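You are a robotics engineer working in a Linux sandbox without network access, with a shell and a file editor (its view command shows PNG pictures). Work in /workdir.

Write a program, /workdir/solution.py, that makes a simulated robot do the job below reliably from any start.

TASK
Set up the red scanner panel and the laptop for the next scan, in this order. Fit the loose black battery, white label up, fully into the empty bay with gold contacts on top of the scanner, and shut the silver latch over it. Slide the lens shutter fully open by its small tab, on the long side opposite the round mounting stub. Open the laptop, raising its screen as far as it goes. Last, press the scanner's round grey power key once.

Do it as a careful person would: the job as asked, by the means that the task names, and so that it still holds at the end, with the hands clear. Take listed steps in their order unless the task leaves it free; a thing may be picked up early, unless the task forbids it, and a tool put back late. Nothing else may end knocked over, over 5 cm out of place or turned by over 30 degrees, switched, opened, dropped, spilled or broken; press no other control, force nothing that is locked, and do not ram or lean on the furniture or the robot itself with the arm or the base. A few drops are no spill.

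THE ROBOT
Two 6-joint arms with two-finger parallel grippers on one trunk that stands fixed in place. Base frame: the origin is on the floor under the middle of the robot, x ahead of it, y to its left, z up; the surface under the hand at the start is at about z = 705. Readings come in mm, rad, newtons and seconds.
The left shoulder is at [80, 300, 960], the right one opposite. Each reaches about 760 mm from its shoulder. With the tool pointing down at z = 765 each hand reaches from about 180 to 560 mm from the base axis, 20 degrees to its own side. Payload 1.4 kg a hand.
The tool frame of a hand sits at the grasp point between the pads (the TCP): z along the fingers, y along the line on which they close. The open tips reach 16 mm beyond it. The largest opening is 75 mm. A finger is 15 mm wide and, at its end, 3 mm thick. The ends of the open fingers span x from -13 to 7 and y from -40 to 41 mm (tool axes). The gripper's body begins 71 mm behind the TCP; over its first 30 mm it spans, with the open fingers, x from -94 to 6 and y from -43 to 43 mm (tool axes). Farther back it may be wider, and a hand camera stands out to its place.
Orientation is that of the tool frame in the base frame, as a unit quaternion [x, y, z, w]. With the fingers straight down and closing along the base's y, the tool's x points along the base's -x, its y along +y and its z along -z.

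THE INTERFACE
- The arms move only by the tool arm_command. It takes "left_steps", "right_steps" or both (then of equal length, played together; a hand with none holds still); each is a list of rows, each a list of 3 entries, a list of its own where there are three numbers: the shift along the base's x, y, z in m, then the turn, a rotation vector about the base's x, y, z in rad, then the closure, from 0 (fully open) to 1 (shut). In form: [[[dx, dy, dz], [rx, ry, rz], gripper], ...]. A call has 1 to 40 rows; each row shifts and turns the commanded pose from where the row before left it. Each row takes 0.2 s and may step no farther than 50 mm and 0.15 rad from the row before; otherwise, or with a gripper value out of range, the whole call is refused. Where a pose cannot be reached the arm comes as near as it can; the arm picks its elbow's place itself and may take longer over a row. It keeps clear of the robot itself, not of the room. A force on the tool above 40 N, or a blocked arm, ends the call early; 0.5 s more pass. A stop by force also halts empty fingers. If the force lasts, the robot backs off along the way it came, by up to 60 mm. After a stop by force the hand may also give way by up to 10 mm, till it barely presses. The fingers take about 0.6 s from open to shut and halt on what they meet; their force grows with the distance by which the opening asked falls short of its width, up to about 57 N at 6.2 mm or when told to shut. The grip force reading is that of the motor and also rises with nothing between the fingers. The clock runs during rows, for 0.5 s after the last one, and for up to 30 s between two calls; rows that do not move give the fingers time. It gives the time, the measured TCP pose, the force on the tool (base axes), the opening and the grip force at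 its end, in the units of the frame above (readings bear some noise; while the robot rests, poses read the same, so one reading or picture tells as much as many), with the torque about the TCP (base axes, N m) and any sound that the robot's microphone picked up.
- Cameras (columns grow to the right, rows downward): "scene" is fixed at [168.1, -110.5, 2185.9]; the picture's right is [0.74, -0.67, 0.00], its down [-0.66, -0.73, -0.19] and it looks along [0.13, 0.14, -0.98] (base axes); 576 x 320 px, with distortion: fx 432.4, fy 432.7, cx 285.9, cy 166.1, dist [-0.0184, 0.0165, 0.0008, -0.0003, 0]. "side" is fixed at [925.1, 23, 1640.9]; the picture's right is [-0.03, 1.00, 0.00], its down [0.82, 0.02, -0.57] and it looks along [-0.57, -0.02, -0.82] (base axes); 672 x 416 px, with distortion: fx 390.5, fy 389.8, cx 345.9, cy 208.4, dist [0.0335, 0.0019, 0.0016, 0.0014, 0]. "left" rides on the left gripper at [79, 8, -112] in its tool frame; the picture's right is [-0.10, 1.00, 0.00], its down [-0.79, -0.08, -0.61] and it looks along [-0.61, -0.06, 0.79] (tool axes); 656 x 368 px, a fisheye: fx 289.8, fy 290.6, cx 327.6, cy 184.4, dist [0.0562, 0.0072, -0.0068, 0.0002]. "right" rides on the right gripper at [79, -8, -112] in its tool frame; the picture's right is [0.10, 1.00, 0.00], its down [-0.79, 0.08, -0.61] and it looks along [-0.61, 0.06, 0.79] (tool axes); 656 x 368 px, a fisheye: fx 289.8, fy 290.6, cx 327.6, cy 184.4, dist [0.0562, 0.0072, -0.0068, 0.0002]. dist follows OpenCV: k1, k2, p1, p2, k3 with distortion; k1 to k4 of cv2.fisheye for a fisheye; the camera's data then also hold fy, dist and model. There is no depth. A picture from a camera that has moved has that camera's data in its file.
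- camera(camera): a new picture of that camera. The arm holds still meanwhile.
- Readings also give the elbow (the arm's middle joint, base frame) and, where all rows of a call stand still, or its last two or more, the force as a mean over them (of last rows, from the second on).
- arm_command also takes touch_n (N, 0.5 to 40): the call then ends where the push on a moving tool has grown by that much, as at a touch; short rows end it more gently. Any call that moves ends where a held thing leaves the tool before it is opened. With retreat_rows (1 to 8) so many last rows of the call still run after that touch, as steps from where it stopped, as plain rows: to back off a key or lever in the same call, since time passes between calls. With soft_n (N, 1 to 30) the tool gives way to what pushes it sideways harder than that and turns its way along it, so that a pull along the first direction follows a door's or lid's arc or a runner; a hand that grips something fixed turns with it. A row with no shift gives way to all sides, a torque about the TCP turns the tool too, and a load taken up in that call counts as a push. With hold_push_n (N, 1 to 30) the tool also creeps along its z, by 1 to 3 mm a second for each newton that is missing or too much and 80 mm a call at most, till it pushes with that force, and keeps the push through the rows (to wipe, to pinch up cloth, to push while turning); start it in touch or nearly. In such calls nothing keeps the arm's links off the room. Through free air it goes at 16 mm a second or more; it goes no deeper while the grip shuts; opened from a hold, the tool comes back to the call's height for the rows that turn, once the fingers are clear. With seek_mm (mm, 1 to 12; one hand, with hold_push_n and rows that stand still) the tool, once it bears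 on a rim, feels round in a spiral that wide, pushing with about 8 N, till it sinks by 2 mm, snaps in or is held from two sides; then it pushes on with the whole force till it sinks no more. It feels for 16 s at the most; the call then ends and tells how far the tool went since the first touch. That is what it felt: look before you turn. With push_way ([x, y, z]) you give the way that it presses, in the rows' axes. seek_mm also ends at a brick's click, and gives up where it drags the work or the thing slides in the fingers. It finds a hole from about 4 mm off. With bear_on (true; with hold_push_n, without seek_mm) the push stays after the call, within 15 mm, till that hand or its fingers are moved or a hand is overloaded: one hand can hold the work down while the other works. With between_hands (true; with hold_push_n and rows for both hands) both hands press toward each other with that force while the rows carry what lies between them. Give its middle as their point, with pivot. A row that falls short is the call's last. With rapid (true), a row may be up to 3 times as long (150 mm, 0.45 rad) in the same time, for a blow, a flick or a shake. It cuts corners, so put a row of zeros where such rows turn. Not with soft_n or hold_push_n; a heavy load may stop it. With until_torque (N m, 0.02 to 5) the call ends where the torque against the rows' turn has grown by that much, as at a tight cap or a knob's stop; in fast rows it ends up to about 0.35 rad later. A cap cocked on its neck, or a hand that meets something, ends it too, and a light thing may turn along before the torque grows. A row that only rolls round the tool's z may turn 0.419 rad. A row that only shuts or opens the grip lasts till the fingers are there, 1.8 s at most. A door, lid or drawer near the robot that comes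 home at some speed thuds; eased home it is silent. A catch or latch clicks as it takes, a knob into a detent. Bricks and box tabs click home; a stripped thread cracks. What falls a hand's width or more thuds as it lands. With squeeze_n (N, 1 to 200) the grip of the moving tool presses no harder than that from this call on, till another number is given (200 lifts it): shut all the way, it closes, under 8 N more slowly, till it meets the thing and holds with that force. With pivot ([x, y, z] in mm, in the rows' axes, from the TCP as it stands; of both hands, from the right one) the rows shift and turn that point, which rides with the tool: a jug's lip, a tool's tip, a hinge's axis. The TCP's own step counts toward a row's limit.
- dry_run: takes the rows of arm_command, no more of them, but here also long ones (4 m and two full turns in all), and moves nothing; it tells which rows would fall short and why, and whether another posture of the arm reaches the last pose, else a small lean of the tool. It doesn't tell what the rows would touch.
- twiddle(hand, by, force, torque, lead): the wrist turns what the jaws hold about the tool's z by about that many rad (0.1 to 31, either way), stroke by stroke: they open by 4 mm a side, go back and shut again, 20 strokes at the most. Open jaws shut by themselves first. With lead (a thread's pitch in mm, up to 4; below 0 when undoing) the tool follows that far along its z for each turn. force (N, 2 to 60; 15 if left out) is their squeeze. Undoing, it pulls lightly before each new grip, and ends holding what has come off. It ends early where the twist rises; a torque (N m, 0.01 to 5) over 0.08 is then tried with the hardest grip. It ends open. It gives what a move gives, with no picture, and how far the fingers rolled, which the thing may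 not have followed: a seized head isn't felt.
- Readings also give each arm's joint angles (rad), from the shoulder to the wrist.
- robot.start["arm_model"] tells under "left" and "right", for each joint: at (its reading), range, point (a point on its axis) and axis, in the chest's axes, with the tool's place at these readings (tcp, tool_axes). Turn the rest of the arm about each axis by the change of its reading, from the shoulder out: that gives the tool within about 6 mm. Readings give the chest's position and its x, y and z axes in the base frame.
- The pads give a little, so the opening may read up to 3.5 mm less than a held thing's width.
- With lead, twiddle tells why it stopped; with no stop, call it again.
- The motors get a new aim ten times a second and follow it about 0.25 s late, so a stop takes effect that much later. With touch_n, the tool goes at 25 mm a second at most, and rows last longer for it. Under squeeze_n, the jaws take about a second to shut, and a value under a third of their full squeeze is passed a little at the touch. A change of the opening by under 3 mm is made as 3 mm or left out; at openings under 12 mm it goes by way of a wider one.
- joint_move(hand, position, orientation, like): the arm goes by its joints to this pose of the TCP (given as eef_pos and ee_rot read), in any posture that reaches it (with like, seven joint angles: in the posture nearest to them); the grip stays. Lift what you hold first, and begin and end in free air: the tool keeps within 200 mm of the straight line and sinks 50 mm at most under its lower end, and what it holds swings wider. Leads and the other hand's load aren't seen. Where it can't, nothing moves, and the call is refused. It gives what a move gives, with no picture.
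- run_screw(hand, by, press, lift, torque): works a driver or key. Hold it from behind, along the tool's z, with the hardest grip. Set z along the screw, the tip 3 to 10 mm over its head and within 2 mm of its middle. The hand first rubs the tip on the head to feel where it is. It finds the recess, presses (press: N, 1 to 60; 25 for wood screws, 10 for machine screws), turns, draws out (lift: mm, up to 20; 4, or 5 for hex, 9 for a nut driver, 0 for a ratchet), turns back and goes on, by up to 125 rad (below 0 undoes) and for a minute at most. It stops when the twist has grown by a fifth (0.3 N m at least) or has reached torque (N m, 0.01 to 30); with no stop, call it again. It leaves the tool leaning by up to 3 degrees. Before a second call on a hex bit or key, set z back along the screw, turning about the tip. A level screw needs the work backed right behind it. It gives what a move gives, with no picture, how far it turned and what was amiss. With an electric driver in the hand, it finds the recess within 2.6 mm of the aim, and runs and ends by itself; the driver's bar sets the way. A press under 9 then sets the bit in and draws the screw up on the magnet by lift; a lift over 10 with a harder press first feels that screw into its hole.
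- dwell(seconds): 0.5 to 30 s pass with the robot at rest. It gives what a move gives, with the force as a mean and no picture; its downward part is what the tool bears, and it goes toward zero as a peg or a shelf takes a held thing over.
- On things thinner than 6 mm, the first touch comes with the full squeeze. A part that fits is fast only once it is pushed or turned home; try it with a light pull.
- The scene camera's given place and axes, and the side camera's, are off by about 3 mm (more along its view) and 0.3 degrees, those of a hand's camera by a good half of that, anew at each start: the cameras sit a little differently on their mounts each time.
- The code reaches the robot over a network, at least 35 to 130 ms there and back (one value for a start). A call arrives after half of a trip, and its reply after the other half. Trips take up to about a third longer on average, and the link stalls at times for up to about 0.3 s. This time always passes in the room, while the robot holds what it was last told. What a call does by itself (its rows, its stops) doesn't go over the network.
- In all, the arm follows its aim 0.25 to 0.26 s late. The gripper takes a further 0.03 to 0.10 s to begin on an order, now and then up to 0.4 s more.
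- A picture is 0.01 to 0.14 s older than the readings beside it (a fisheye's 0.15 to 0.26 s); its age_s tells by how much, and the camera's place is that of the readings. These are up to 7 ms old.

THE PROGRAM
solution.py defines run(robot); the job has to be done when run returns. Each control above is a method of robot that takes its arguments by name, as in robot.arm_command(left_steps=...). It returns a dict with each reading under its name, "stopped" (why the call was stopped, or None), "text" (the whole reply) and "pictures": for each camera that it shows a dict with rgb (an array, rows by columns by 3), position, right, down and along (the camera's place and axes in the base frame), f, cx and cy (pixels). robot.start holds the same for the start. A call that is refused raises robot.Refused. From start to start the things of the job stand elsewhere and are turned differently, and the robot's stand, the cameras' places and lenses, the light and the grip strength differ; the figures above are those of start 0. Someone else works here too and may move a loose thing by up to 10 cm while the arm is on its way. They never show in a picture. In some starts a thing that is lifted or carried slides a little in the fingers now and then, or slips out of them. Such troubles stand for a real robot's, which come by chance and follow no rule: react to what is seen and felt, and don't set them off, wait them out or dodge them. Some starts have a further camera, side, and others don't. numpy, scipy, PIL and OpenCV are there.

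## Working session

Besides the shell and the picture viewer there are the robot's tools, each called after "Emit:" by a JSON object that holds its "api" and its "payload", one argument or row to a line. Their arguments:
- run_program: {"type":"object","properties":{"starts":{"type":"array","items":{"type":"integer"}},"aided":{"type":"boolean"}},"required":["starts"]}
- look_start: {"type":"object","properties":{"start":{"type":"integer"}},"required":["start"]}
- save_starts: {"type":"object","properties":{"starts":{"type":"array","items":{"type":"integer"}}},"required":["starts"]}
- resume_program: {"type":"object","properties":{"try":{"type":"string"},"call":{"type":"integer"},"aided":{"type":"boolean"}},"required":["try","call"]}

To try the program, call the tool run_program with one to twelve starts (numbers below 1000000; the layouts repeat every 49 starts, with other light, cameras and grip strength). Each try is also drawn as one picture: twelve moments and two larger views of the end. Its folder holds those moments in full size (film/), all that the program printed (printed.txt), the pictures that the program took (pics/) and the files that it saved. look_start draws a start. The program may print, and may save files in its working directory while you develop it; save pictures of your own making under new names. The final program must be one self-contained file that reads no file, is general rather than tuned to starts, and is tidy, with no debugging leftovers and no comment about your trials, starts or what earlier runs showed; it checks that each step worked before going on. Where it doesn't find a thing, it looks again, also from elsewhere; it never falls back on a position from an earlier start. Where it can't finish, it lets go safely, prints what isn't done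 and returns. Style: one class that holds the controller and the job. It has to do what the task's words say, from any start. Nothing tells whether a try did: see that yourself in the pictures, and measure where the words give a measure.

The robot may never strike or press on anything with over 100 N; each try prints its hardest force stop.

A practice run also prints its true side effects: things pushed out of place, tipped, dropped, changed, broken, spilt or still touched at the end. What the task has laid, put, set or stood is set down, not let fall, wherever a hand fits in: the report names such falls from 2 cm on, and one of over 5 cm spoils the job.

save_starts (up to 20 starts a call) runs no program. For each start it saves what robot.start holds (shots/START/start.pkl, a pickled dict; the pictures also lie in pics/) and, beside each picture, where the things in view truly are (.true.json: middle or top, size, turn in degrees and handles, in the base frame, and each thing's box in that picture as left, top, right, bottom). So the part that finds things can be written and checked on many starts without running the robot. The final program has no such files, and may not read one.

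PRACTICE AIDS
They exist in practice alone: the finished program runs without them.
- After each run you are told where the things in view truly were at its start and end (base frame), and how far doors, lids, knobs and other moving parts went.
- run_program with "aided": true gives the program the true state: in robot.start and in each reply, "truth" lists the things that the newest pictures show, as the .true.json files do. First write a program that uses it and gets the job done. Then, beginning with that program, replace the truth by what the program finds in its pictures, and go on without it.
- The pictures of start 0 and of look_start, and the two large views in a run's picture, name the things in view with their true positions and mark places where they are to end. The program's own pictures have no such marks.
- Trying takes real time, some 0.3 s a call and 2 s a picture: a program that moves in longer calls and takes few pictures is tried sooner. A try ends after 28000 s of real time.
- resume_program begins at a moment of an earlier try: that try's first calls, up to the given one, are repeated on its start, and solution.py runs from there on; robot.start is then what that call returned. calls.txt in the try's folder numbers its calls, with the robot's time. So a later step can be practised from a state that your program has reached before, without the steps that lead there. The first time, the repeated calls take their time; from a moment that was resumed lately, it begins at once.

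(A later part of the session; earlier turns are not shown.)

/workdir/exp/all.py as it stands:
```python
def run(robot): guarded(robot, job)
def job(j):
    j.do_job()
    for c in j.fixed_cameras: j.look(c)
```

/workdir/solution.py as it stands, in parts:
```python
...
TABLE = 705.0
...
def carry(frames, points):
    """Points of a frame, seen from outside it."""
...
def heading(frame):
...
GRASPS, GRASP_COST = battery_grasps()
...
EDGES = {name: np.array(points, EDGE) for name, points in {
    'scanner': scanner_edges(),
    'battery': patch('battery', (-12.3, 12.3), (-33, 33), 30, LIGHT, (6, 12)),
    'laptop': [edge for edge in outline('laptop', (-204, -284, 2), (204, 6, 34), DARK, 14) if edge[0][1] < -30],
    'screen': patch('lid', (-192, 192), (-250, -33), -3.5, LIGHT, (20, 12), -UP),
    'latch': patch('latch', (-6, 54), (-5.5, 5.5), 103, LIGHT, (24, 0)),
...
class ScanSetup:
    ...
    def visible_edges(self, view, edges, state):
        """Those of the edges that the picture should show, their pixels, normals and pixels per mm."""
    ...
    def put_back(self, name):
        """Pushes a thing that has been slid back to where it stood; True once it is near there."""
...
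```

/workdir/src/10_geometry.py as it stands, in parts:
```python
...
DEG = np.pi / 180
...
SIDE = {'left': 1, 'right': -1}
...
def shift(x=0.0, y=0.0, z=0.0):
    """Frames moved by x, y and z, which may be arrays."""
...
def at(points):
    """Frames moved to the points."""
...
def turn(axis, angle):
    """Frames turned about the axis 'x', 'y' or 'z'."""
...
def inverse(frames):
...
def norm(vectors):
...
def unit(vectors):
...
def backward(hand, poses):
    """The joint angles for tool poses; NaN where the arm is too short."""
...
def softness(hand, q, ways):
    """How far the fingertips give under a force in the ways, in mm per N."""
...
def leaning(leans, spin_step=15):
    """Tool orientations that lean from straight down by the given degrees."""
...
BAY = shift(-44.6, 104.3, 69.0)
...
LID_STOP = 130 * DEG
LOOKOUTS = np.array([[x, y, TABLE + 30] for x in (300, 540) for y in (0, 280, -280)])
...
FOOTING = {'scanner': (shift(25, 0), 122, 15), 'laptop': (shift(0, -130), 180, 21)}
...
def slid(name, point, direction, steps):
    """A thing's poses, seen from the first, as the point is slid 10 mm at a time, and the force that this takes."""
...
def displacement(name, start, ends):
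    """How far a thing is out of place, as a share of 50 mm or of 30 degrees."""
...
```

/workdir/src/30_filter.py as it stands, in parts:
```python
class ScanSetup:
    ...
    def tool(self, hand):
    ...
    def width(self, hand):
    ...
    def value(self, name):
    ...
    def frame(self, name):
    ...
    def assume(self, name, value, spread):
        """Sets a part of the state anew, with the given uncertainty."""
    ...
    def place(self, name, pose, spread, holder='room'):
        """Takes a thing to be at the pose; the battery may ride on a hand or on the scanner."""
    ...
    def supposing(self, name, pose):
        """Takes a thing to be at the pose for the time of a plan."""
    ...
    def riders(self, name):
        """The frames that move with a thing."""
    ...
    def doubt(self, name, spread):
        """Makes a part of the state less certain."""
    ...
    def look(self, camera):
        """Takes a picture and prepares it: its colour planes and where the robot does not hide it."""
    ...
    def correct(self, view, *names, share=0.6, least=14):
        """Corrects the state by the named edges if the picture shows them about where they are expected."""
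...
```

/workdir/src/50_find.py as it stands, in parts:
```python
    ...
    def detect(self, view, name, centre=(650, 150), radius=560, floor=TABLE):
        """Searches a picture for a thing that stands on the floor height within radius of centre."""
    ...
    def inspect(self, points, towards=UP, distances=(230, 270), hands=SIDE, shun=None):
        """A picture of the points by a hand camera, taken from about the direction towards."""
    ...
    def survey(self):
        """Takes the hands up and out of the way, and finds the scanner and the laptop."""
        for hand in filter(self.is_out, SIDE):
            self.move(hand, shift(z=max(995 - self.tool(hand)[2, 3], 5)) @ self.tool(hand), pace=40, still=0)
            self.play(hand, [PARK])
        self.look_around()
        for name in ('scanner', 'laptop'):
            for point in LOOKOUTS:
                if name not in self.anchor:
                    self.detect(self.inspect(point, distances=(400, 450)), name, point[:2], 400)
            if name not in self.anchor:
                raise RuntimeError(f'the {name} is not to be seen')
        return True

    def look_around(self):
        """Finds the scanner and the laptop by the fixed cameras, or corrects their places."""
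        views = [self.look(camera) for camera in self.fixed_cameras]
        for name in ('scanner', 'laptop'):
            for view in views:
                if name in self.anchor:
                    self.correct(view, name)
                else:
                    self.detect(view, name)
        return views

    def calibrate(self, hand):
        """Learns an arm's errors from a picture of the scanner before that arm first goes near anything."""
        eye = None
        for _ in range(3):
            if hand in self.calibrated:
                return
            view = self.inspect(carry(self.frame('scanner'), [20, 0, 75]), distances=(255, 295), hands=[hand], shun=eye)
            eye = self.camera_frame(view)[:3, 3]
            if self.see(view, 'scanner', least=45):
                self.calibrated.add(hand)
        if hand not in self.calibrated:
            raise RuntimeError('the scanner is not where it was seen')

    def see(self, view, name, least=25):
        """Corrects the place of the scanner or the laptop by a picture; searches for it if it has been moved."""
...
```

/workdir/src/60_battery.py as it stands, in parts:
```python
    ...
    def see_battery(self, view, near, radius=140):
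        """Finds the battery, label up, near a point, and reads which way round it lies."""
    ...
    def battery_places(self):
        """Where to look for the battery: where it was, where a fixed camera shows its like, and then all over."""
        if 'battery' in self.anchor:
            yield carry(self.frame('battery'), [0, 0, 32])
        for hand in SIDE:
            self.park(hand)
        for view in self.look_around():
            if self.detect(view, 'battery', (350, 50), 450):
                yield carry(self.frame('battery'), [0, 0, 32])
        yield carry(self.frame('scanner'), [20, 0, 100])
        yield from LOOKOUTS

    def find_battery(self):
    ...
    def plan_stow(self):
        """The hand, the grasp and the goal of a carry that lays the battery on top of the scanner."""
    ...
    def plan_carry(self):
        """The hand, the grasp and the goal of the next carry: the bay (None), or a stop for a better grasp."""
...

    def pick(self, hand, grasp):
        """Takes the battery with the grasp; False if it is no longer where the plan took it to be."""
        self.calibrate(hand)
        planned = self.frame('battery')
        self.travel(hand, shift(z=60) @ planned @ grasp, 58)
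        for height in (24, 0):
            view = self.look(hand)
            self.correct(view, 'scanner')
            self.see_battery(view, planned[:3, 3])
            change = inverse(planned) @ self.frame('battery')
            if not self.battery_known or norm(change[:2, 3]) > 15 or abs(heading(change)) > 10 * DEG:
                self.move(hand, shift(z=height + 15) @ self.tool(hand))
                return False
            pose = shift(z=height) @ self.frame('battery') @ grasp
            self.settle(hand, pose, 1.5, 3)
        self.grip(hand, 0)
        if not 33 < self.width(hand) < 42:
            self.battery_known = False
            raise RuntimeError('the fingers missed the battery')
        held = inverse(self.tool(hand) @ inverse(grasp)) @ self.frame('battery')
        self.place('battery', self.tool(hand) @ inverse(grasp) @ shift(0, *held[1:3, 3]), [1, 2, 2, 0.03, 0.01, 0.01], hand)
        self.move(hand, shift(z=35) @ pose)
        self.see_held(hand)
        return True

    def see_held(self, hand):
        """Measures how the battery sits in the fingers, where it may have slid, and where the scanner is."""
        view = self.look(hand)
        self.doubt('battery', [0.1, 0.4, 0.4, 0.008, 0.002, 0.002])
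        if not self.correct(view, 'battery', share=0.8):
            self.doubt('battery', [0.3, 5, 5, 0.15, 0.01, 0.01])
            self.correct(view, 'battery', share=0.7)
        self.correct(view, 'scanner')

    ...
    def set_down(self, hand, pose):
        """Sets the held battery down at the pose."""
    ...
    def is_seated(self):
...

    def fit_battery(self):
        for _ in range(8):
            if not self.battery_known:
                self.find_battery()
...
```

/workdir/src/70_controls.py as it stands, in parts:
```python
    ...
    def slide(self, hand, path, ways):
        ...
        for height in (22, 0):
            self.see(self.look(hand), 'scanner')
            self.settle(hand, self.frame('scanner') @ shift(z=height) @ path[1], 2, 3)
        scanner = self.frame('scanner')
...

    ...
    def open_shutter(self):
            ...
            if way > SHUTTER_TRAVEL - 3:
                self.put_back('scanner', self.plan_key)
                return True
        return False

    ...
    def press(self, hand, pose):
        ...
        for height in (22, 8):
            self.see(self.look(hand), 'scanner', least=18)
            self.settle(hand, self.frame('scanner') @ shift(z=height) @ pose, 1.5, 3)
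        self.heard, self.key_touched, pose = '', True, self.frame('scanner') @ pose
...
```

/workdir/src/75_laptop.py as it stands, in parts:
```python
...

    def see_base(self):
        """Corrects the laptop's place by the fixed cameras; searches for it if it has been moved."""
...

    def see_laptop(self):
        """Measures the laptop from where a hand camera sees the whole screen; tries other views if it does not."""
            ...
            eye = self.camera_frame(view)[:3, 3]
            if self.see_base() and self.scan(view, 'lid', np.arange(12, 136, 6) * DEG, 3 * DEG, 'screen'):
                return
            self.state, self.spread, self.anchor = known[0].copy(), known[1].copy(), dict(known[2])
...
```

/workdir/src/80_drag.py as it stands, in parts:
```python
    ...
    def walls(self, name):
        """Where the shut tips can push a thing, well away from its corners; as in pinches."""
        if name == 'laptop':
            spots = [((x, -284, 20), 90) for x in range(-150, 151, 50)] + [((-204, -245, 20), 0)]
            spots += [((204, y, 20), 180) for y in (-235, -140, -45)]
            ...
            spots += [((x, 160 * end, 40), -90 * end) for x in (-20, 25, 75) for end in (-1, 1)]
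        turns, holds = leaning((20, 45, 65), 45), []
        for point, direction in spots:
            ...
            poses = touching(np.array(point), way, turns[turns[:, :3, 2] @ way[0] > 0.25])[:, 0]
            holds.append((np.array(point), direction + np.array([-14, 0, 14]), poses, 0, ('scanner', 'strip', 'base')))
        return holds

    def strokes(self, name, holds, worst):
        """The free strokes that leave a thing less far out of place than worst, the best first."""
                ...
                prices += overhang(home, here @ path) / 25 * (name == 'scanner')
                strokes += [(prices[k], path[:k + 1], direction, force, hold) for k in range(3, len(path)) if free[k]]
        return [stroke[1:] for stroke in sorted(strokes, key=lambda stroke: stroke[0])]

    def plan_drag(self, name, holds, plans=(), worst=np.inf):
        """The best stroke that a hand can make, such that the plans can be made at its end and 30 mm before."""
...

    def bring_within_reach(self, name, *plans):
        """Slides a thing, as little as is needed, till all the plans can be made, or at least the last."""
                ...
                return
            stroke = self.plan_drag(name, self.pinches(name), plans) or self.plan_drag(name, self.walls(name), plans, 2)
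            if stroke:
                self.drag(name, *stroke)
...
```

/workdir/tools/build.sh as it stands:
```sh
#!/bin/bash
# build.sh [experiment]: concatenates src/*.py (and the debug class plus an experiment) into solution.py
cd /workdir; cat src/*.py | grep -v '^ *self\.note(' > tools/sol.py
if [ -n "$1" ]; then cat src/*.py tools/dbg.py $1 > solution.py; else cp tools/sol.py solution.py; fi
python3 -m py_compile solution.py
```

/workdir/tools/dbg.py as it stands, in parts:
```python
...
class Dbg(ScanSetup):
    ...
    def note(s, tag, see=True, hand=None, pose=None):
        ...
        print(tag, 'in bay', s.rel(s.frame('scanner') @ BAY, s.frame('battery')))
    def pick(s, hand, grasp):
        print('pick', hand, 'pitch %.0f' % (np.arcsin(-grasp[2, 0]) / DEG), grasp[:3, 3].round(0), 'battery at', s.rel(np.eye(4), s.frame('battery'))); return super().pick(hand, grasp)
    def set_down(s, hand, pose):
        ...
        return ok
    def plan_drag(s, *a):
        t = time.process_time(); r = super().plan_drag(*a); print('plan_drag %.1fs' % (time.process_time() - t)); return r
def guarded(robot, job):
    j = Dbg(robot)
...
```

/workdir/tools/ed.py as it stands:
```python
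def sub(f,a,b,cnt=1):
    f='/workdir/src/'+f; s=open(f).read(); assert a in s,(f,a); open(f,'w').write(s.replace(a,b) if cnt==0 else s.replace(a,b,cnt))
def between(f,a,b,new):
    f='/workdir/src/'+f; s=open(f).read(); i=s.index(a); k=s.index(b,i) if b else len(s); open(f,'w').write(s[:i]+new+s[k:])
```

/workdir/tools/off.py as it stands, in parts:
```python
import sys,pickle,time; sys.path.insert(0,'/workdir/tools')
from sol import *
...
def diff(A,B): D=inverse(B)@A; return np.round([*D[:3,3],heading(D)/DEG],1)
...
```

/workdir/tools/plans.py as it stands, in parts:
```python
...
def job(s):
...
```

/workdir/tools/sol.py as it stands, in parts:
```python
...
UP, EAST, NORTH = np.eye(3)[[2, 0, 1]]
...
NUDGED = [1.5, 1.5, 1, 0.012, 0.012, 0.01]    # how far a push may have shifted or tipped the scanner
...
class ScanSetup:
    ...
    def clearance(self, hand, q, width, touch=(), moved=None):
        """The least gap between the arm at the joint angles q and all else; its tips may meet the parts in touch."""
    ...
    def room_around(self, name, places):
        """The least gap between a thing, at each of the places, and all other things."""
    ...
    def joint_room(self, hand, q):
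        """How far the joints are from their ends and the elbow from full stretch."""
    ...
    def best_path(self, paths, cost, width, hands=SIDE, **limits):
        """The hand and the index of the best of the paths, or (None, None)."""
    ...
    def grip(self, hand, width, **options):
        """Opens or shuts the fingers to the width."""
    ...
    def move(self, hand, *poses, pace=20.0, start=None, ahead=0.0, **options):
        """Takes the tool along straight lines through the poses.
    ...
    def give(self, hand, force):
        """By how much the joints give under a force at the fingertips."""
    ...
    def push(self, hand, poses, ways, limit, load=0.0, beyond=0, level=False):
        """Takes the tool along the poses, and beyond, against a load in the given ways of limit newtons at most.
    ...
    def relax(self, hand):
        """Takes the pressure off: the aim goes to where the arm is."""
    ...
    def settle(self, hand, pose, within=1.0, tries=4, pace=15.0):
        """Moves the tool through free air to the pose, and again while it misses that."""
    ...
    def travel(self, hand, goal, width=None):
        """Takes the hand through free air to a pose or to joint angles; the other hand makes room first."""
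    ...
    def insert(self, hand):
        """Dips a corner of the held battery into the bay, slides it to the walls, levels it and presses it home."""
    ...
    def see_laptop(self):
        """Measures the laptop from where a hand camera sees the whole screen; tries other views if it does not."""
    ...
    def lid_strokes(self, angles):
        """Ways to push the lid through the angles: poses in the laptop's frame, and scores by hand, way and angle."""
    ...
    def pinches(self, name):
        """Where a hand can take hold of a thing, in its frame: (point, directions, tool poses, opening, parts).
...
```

```bash
cd /workdir && tools/py <<'E'
from plans import *
for s in (10,38):
    j=job(s); j.place('battery',j.frame('scanner')@BAY,[1]*6,'scanner'); j.assume('latch',np.pi/2,0.1); j.assume('shutter',34,0.1)
    here=j.frame('laptop'); C=FOOTING['laptop'][0]
    for d in (-45,-60,-75,-90):
        path,f=slid('laptop',j.pinches('laptop')[0][0],d*DEG,14); g=j.room_around('laptop',here@path); o=[]
        for k in (2,4,6,8,10,12):
            with j.supposing('laptop',here@path[k]):
                now,end=j.value('lid'),LID_STOP+3*DEG
                o.append((k,round(g[k]),[int(np.isfinite(j.lid_strokes(np.linspace(*st,2))[1][...,-1].max())) for st in ((end,115*DEG),(now,now+15*DEG))]))
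        print(s,d,o)
E
```

```text
10 -45 [(2, 56, [0, 1]), (4, 50, [0, 1]), (6, 38, [0, 1]), (8, 26, [1, 1]), (10, 15, [1, 1]), (12, 1, [1, 1])]
10 -60 [(2, 55, [0, 1]), (4, 48, [0, 1]), (6, 36, [0, 1]), (8, 25, [1, 1]), (10, 9, [1, 1]), (12, 1, [1, 1])]
10 -75 [(2, 54, [0, 1]), (4, 46, [0, 1]), (6, 34, [0, 1]), (8, 20, [1, 1]), (10, 9, [1, 1]), (12, 0, [1, 1])]
10 -90 [(2, 52, [0, 1]), (4, 44, [0, 1]), (6, 30, [1, 1]), (8, 17, [1, 1]), (10, 1, [1, 1]), (12, 0, [1, 1])]
38 -45 [(2, 43, [0, 1]), (4, 37, [0, 1]), (6, 30, [0, 1]), (8, 23, [1, 1]), (10, 18, [1, 1]), (12, 7, [1, 1])]
38 -60 [(2, 41, [0, 1]), (4, 34, [0, 1]), (6, 28, [0, 1]), (8, 21, [1, 1]), (10, 11, [1, 1]), (12, 8, [1, 1])]
38 -75 [(2, 40, [0, 1]), (4, 32, [0, 1]), (6, 26, [0, 1]), (8, 16, [1, 1]), (10, 11, [1, 1]), (12, 0, [1, 1])]
38 -90 [(2, 38, [0, 1]), (4, 31, [0, 1]), (6, 22, [1, 1]), (8, 16, [1, 1]), (10, 3, [1, 1]), (12, 0, [1, 1])]
```

```bash
cd /workdir && python3 - <<'E'
import sys; sys.path.insert(0,'/workdir/tools')
from ed import *
D='80_drag.py'
between(D,"    def plan_drag(","    def bring_within_reach(",'''    def plan_drag(self, name, holds, plans=(), worst=np.inf, spare=3):
        """The best stroke that a hand can make, such that the plans can be made from spare steps before its end."""
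        here, frames, hopeless = self.frame(name), self.frames(), set()
        vain = np.empty((0, 1, 4, 4))
        for path, direction, force, (point, _, poses, opening, touch) in self.strokes(name, holds, worst):
            ends = here @ path[[max(-1 - spare, -len(path)), -1]]
            if (*point, direction) in hopeless or (displacement(name, vain, ends) < 0.1).any():
                continue
            way, marks = turn('z', direction)[:3, 0], path[[0, 0, 0, len(path) // 2, -1]]
            hover = poses @ shift(z=-45) if opening else at(40 * UP - 20 * way) @ poses
            paths = here @ marks @ np.stack([hover, poses if opening else at(-20 * way) @ poses] + [poses] * 3, 1)
            moved = {rider: here @ marks @ inverse(here) @ frames[rider] for rider in self.riders(name)}
            load = force * (way + 0.4 * UP * (opening > 0))
            hand, index = self.best_path(paths, 0, opening, touch=touch, moved=moved, margin=2,
                                         loads=(here @ marks)[:, :3, :3] @ load)
            if hand is None:
                hopeless.add((*point, direction))
                continue
            for end in ends:
                with self.supposing(name, end):
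                    possible = all(plan() for plan in plans)
                if not possible:
                    vain = np.vstack([vain, [[end]]])
                    break
            else:
                return hand, point, hover[index], poses[index], opening, path, load
        return None

    def drag(self, name, hand, point, hover, pose, opening, path, load):
        """Takes hold of a thing, or sets the shut tips against it, slides it along the path, and finds it again."""
        self.note('drag %s %s hold %s load %s to %s' % (name, hand, self.rel(np.eye(4), pose), np.round(load, 1), self.rel(FOOTING[name][0], path[-1] @ FOOTING[name][0])), None)
        self.calibrate(hand)
        self.travel(hand, self.frame(name) @ hover, opening)
        if name == 'scanner':
            self.check_scanner(hand)
        else:
            self.correct(self.look(hand), 'screen', share=0.8, least=30)
        here, way = self.frame(name), unit(load)
        self.home.setdefault(name, here)
        self.settle(hand, here @ hover, 3, 1)
        self.settle(hand, here @ at(-15 * way * (not opening)) @ pose, 2, 3)
        if opening:
            self.grip(hand, 0)
        if not opening or self.width(hand) > 3:
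            tools = here @ path @ (inverse(here) @ self.tool(hand) if opening else pose)
            self.push(hand, tools, (here @ path)[:, :3, :3] @ way, 30, 0.5 * norm(load), level=not opening)
            self.relax(hand)
            self.place(name, here @ path[norm((tools - self.tool(hand))[:, :3, 3]).argmin()], [12, 12, 1, 0, 0, 0.1])
        if opening:
            self.grip(hand, opening)
        back = self.tool(hand) @ inverse(pose) @ hover
        self.move(hand, back if opening else at(-20 * self.frame(name)[:3, :3] @ way) @ self.tool(hand), back)
        if name == 'scanner':
            self.find_scanner_again(hand)
        else:
            self.doubt('lid', 4 * DEG)
            self.see_laptop()
        if displacement(name, here, self.frame(name)) < 0.15:
            self.useless.append(tuple(point))
        self.note('dragged %s; from home %s' % (self.rel(here @ FOOTING[name][0], self.frame(name) @ FOOTING[name][0]), self.rel(self.home[name] @ FOOTING[name][0], self.frame(name) @ FOOTING[name][0])), None)

    def find_scanner_again(self, hand):
        """Finds the scanner after a slide, by the fixed cameras and then from near by."""
        self.see_fixed('scanner')
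        self.doubt('scanner', NUDGED)
        self.calibrated.discard(hand)
        self.calibrate(hand)

''')
sub(D,"""            stroke = self.plan_drag(name, self.pinches(name), plans) or self.plan_drag(name, self.walls(name), plans, 2)
""","""            choices = [(self.pinches(name), plans, np.inf, spare) for spare in (3, 2, 1)] + [(self.walls(name), plans, 2)]
            stroke = next(filter(None, (self.plan_drag(name, *choice) for choice in choices)), None)
""")
sub(D,"for k in range(3, len(path))","for k in range(2, len(path))")
F='50_find.py'
between(F,"    def look_around(self):","    def calibrate(",'''    def see_fixed(self, name):
        """Corrects the place of the scanner or the laptop by the fixed cameras; searches for it if that fails."""
        views = [self.look(camera) for camera in self.fixed_cameras]
        if name not in self.anchor:
            any(self.detect(view, name) for view in views)
        return name in self.anchor and (sum(self.correct(view, name, share=0.7, least=18) for view in views)
                                        or any(self.detect(view, name, self.frame(name)[:2, 3], 200) for view in views))

''')
between(F,"        self.look_around()\n","    def see_fixed(",'''        for name in ('scanner', 'laptop'):
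            self.see_fixed(name)
        for name in ('scanner', 'laptop'):
            for point in LOOKOUTS:
                if name not in self.anchor:
                    self.detect(self.inspect(point, distances=(400, 450)), name, point[:2], 400)
            if name not in self.anchor:
                raise RuntimeError(f'the {name} is not to be seen')
        return True

''')
E
sed -n '/def survey/,$p' src/50_find.py
```

```text
    def survey(self):
        """Takes the hands up and out of the way, and finds the scanner and the laptop."""
        for hand in filter(self.is_out, SIDE):
            self.move(hand, shift(z=max(995 - self.tool(hand)[2, 3], 5)) @ self.tool(hand), pace=40, still=0)
            self.play(hand, [PARK])
        for name in ('scanner', 'laptop'):
            self.see_fixed(name)
        for name in ('scanner', 'laptop'):
            for point in LOOKOUTS:
                if name not in self.anchor:
                    self.detect(self.inspect(point, distances=(400, 450)), name, point[:2], 400)
            if name not in self.anchor:
                raise RuntimeError(f'the {name} is not to be seen')
        return True

    def see_fixed(self, name):
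        """Corrects the place of the scanner or the laptop by the fixed cameras; searches for it if that fails."""
        views = [self.look(camera) for camera in self.fixed_cameras]
        if name not in self.anchor:
            any(self.detect(view, name) for view in views)
        return name in self.anchor and (sum(self.correct(view, name, share=0.7, least=18) for view in views)
                                        or any(self.detect(view, name, self.frame(name)[:2, 3], 200) for view in views))

    def calibrate(self, hand):
        """Learns an arm's errors from a picture of the scanner before that arm first goes near anything."""
        eye = None
        for _ in range(3):
            if hand in self.calibrated:
                return
            view = self.inspect(carry(self.frame('scanner'), [20, 0, 75]), distances=(255, 295), hands=[hand], shun=eye)
            eye = self.camera_frame(view)[:3, 3]
            if self.see(view, 'scanner', least=45):
                self.calibrated.add(hand)
        if hand not in self.calibrated:
            raise RuntimeError('the scanner is not where it was seen')

    def see(self, view, name, least=25):
        """Corrects the place of the scanner or the laptop by a picture; searches for it if it has been moved."""
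        return (self.correct(view, name, share=0.68, least=least)
                or self.detect(view, name, self.frame(name)[:2, 3], 160))
```

```bash
cd /workdir && python3 - <<'E'
import sys; sys.path.insert(0,'/workdir/tools')
from ed import *
F='50_find.py'
between(F,"        for name in ('scanner', 'laptop'):\n            self.see_fixed(name)","    def calibrate(",'''        for name in [name for name in ('scanner', 'laptop') if not self.see_fixed(name)]:
            if not any(self.detect(self.inspect(point, distances=(400, 450)), name, point[:2], 400) for point in LOOKOUTS):
                raise RuntimeError(f'the {name} is not to be seen')
        return True

    def see_fixed(self, name):
        """Corrects the place of the scanner or the laptop by the fixed cameras, or else searches their pictures."""
        views = [self.look(camera) for camera in self.fixed_cameras]
        if name in self.anchor and sum(self.correct(view, name, share=0.72, least=18) for view in views):
            return True
        around = (self.frame(name)[:2, 3], 200) if name in self.anchor else ()
        return any(self.detect(view, name, *around) for view in views)

''')
between(F,"    def see(self, view, name",None,'''    def see(self, view, name, least=25):
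        """Corrects the place of the scanner or the laptop by a picture; searches for it if it has been moved."""
        return (self.correct(view, name, share=0.68, least=least)
                or self.detect(view, name, self.frame(name)[:2, 3], 160))

    def check_scanner(self, hand):
        """Corrects the scanner's place by a hand that is about to touch it; ends the move if it is not there."""
        view = self.look(hand)
        if (not self.correct(view, 'scanner', share=0.62, least=18)
                and len(self.visible_edges(view, EDGES['scanner'], self.state)[0]) > 35):
            self.calibrated.discard(hand)
            raise RuntimeError('the scanner is not where it was seen')
        return view
''')
C='70_controls.py'
sub(C,"            self.see(self.look(hand), 'scanner')\n","            self.check_scanner(hand)\n")
sub(C,"            self.see(self.look(hand), 'scanner', least=18)\n","            self.check_scanner(hand)\n")
sub(C,"                self.put_back('scanner', self.plan_key)\n","")
L='75_laptop.py'
between(L,"    def see_base(self):","    def see_laptop(","")
sub(L,"if self.see_base() and","if self.see_fixed('laptop') and")
sub(L,"        self.see_base()\n","        self.see_fixed('laptop')\n")
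sub('90_job.py',"        self.look_around()\n","        for name in filter(self.anchor.__contains__, ('scanner', 'laptop')):\n            self.see_fixed(name)\n")
B='60_battery.py'
sub(B,"""        for view in self.look_around():
            if self.detect(view, 'battery', (350, 50), 450):""","""        for view in [self.look(camera) for camera in self.fixed_cameras]:
            if self.detect(view, 'battery', (350, 50), 450):""")
between(B,"    def pick(self, hand, grasp):","    def see_held(",'''    def pick(self, hand, index):
        """Takes the battery with one of the grasps; False if it is not seen where the plan took it to be."""
        self.calibrate(hand)
        planned, grasp = self.frame('battery'), GRASPS[index]
        self.travel(hand, shift(z=60) @ planned @ grasp, 58)
        for height in (24, 0):
            view = self.look(hand)
            self.correct(view, 'scanner')
            self.see_battery(view, planned[:3, 3])
            change = inverse(planned) @ self.frame('battery')
            if not self.battery_known or norm(change[:2, 3]) > 15 or abs(heading(change)) > 10 * DEG:
                self.grasp_cost[norm(GRASPS[:, :3, 2] - grasp[:3, 2]) < 0.01] += 3 * (not self.battery_known)
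                self.move(hand, shift(z=height + 15) @ self.tool(hand))
                return False
            pose = shift(z=height) @ self.frame('battery') @ grasp
            self.settle(hand, pose, 1.5, 3)
        self.grip(hand, 0)
        if not 33 < self.width(hand) < 42:
            self.battery_known = False
            raise RuntimeError('the fingers missed the battery')
        held = inverse(self.tool(hand) @ inverse(grasp)) @ self.frame('battery')
        self.place('battery', self.tool(hand) @ inverse(grasp) @ shift(0, *held[1:3, 3]), [1, 2, 2, 0.03, 0.01, 0.01], hand)
        self.move(hand, shift(z=35) @ pose)
        self.see_held(hand)
        return True

''')
between(B,"    def fit_battery(self):",None,'''    def next_carry(self):
        """Plans a carry. A scanner that lies too far off is slid nearer first, with the battery on top of it."""
        plans = self.plan_key, self.plan_shutter, self.plan_carry
        if not all(plan() for plan in plans):
            if self.frame('battery')[2, 3] > TABLE + 40:
                self.place('battery', self.frame('battery'), [2, 2, 1, 0.01, 0.01, 0.04], 'scanner')
            elif self.plan_stow():
                return self.plan_stow()
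            self.bring_within_reach('scanner', *plans)
        return self.plan_carry()

    def fit_battery(self):
        for _ in range(10):
            if not self.battery_known:
                self.find_battery()
            hand, grasp, goal = self.next_carry()
            if not self.pick(hand, grasp):
                continue
            if goal is not None:
                self.set_down(hand, goal)
                continue
            self.insert(hand)
            self.correct(self.look(hand), 'scanner', 'battery')
            self.note('left', False)
            if self.is_seated():
                self.place('battery', self.frame('scanner') @ BAY, [0.5] * 3 + [0.005] * 3, 'scanner')
                return True
        return False
''')
s=open('/workdir/tools/dbg.py').read()
s=s.replace("""    def pick(s, hand, grasp):
        print(""","""    def pick(s, hand, index):
        grasp = GRASPS[index]; print(""").replace("return super().pick(hand, grasp)","return super().pick(hand, index)")
s=s.replace("""    def plan_drag(s, *a):
        t = time.process_time(); r = super().plan_drag(*a); print('plan_drag %.1fs' % (time.process_time() - t)); return r
""","")
open('/workdir/tools/dbg.py','w').write(s)
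E
timeout 570 tools/allplans 10 38 17 18 27 29 34 47 2>&1 | cut -c1-260; tools/build.sh exp/all.py; python3 -m pyflakes solution.py 2>&1 | head
```

```text
10 r-10>stop l10 | lid l[-180 -219]@-90>[ 4 -40 13]=0.8
17 far[1 1 0] r-10>stop | bay l[126 11]@-50>[ 28 -46 -18]=1.1(7s) r30 | back l[123 85]@166>[ -9 -30 -1]=0.6
18 far[1 1 0] r40>stop | bay r[126 11]@-30>[ 105 -119 -37]=3.2(20s) l40>stop r-10 | back l[123 -25]@166>[ 17 -9 -38]=1.3 r[123 120]@166>[-16 18 -14]=0.6
27 far[1 0 0] r40>stop | bay r[-105 0]@168>[-200 87 -23]=4.4(14s) r10 | back r[ -68 -120]@-14>[-93 74 38]=2.4 l[ 25 160]@-76>[-34 17 26]=1.0 r[-68 120]@-14>[10 20 10]=0.5
29 far[0 1 0] r-30>stop | bay l[126 11]@-20>[ 78 -41 -15]=1.8 r40 | back l[123 -25]@166>[ 17 -6 -15]=0.5
34 far[1 1 0] r-10>stop | bay r[126 11]@-30>[ 90 -90 -30]=2.6(27s) r0 | back r[123 -25]@166>[ 4 -7 -30]=1.0 r[123 120]@166>[-21 11 -14]=0.5
38 l-30 | lid l[-180 -219]@-90>[ 4 -40 13]=0.8 | back l[-150 -284]@90>[-1 1 2]=0.1
47 far[0 1 0] r40>stop | bay r[126 11]@-20>[118 -74 -24]=2.8(6s) r0>stop r-30 | back r[123 85]@166>[ 17 -45 20]=1.0 l[ -20 -160]@104>[-2 -8 7]=0.2
python3.13: No module named pyflakes
```

```bash
cd /workdir && tools/py <<'E'
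from plans import *
j=job(10); j.place('battery',j.frame('scanner')@BAY,[1]*6,'scanner'); j.assume('latch',np.pi/2,0.1); j.assume('shutter',34,0.1)
j.bring_within_reach('laptop',j.lid_within_reach); j.assume('lid',LID_STOP,0.1)
here=j.frame('laptop'); frames=j.frames(); print(diff(here,np.eye(4)))
for path,direction,force,(point,_,poses,opening,touch) in j.strokes('laptop',j.walls('laptop'),0.65)[:60:6]:
    way,marks=turn('z',direction)[:3,0],path[[0,0,0,len(path)//2,-1]]
    paths=here@marks@np.stack([at(40*UP-20*way)@poses,at(-20*way)@poses]+[poses]*3,1)
    moved={r:here@marks@inverse(here)@frames[r] for r in j.riders('laptop')}
    o=[]
    for h in SIDE:
        q=backward(h,paths); ok=j.joint_room(h,q).min(-1)>0.05
        if ok.any():
            gap=j.clearance(h,q[ok],0,touch,moved).min(-1); give=(softness(h,q[ok],((here@marks)[:,:3,:3]@way))*force).max(-1)
            o.append((h,int(ok.sum()),np.sort(give[gap>2]).round()[:4].tolist(),int((give<80).sum()),gap[give<80].max(initial=-99).round().item()))
    print(point,round(direction/DEG),len(path),round(force),o)
E
```

```text
[809.  166.9 705.  -74.3]
[-150 -284   20] 90 8 16 [('left', 79, [108.0, 111.0, 111.0, 118.0], 20, -10.0)]
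[-150 -284   20] 76 7 18 [('left', 80, [109.0, 117.0, 128.0, 130.0], 10, -20.0), ('right', 3, [], 0, -99.0)]
[-100 -284   20] 104 8 17 [('left', 78, [128.0, 140.0, 149.0], 21, -19.0), ('right', 11, [], 4, -27.0)]
[ -50 -284   20] 104 6 19 [('left', 76, [], 17, -19.0), ('right', 26, [], 9, -20.0)]
[-150 -284   20] 76 8 18 [('left', 80, [109.0, 117.0, 128.0, 130.0], 9, -20.0)]
[-150 -284   20] 90 5 16 [('left', 80, [106.0, 108.0, 111.0, 116.0], 22, -10.0), ('right', 13, [], 1, -43.0)]
[-100 -284   20] 76 4 20 [('left', 83, [150.0, 158.0, 161.0, 180.0], 8, -20.0), ('right', 28, [], 0, -99.0)]
[-150 -284   20] 76 4 18 [('left', 81, [109.0, 117.0, 125.0, 130.0], 12, -10.0), ('right', 15, [], 0, -99.0)]
[-100 -284   20] 90 9 18 [('left', 78, [150.0, 151.0, 163.0, 164.0], 14, -20.0), ('right', 6, [], 0, -99.0)]
[-150 -284   20] 76 9 18 [('left', 80, [109.0, 117.0, 128.0, 130.0], 9, -20.0)]
```

```bash
cd /workdir && python3 - <<'E'
import sys; sys.path.insert(0,'/workdir/tools')
from ed import *
D='80_drag.py'
sub(D,"for x in range(-150, 151, 50)]","for x in (-172, -120, -60, 0, 60, 120, 172)]")
sub(D,"leaning((20, 45, 65), 45), []","leaning((20, 35, 50, 65), 30), []")
E
timeout 570 tools/allplans 10 38 0 2 16 21 44 18 27 47 2>&1 | cut -c1-260
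```

```text
 0 l0 | lid l[-180 -219]@-90>[ 6 -45 14]=0.9 | back l[-172 -284]@90>[-0 2 0]=0.0
 2 l-10>stop r0 | lid l[-180 -219]@-75>[ 18 -42 16]=0.9 | back l[-172 -284]@104>[ 1 -1 0]=0.0
10 r-10>stop l10 | lid l[-180 -219]@-90>[ 4 -40 13]=0.8
16 l0 | lid l[-180 -219]@-90>[ 6 -45 14]=0.9 | back l[-172 -284]@90>[-0 2 0]=0.0
18 far[1 1 0] r40>stop | bay r[126 11]@-30>[ 105 -119 -37]=3.2(18s) l40>stop r-10 | back l[123 -25]@166>[ 17 -9 -38]=1.3 r[123 120]@166>[-16 18 -14]=0.6
21 r-10>stop r0 | lid l[-180 -219]@-90>[ 6 -45 14]=0.9 | back l[-172 -284]@90>[-0 2 0]=0.0
27 far[1 0 0] r40>stop | bay r[-105 0]@168>[-200 87 -23]=4.4(14s) r10 | back r[-68 -65]@-14>[-41 61 32]=1.6 l[ 75 160]@-76>[-3 7 10]=0.3
38 l-30 | lid l[-180 -219]@-90>[ 4 -40 13]=0.8 | back l[-172 -284]@90>[-0 2 0]=0.0
44 l-10 | lid l[-180 -219]@-90>[ 6 -45 14]=0.9 | back l[-172 -284]@90>[-0 2 0]=0.0
47 far[0 1 0] r40>stop | bay r[126 11]@-20>[118 -74 -24]=2.8(6s) r0>stop r-30 | back r[123 85]@166>[ 17 -45 20]=1.0 l[ -20 -160]@104>[-2 -8 7]=0.2
```

```bash
cd /workdir && python3 - <<'E'
import sys; sys.path.insert(0,'/workdir/tools')
from ed import *
D='80_drag.py'
sub(D,"""            holds.append((np.array(point), direction + np.array([-14, 0, 14]), poses, 0, ('scanner', 'strip', 'base')))
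""","""            inward = 14 * np.sign(np.cross(point, way[0])[2]) * (name == 'laptop' and abs(point[0]) == 172)
            directions = direction + inward + np.array([-14, 0, 14])
            holds.append((np.array(point), directions, poses, 0, ('scanner', 'strip', 'base')))
""")
E
timeout 570 tools/allplans 10 38 0 2 22 4 2>&1 | cut -c1-260
```

```text
 0 l0 | lid l[-180 -219]@-90>[ 6 -45 14]=0.9 | back l[-172 -284]@90>[-0 2 0]=0.0
 2 l-10>stop r0 | lid l[-180 -219]@-75>[ 18 -42 16]=0.9 | back l[-120 -284]@104>[-1 1 3]=0.1
 4 l-10>stop r-10 | lid l[-180 -219]@-60>[ 12 -19 8]=0.5
10 r-10>stop l10 | lid l[-180 -219]@-90>[ 4 -40 13]=0.8 | back l[-172 -284]@62>[15 -8 8]=0.4
22 l-10 | lid l[-180 -219]@-90>[ 8 -54 18]=1.1 | back l[-172 -284]@90>[-0 2 0]=0.0
38 l-30 | lid l[-180 -219]@-90>[ 4 -40 13]=0.8 | back l[-172 -284]@90>[-0 2 0]=0.0
```

```bash
cd /workdir && tools/build.sh exp/all.py && cat > tools/lg <<'E'
#!/bin/bash
# short log of runs: lg 019_start3 ...
for r in "$@"; do /workdir/tools/pr $r 400 | grep -v "^push\|  see .*True$\|in bay\|^key\|^       laptop\|detect scene .* True\|HEARD\|^DONE find\|scan lid True\|^lid by\|^set down" | sed 's/stopped in row [0-9]* ([a-z]* hand): //; s/the force on the tool passed its limit at/F/; s/ (the readings.*//; s/; the commanded.*//; s/\.\([] ]\)/\1/g; s/  */ /g; s/hold \(\[ *[^ ]* [^ ]*\)[^]]*\]/\1]/; s/battery at.*//' | cut -c1-${W:-130} | awk '{if ($0 ~ /^(DONE|latch|shutter|pick|display| !!| see| detect| scan)/) printf "%s; ", $0; else printf "\n%s; ", $0} END {print ""}'; done
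E
```

```text
(no output)
```

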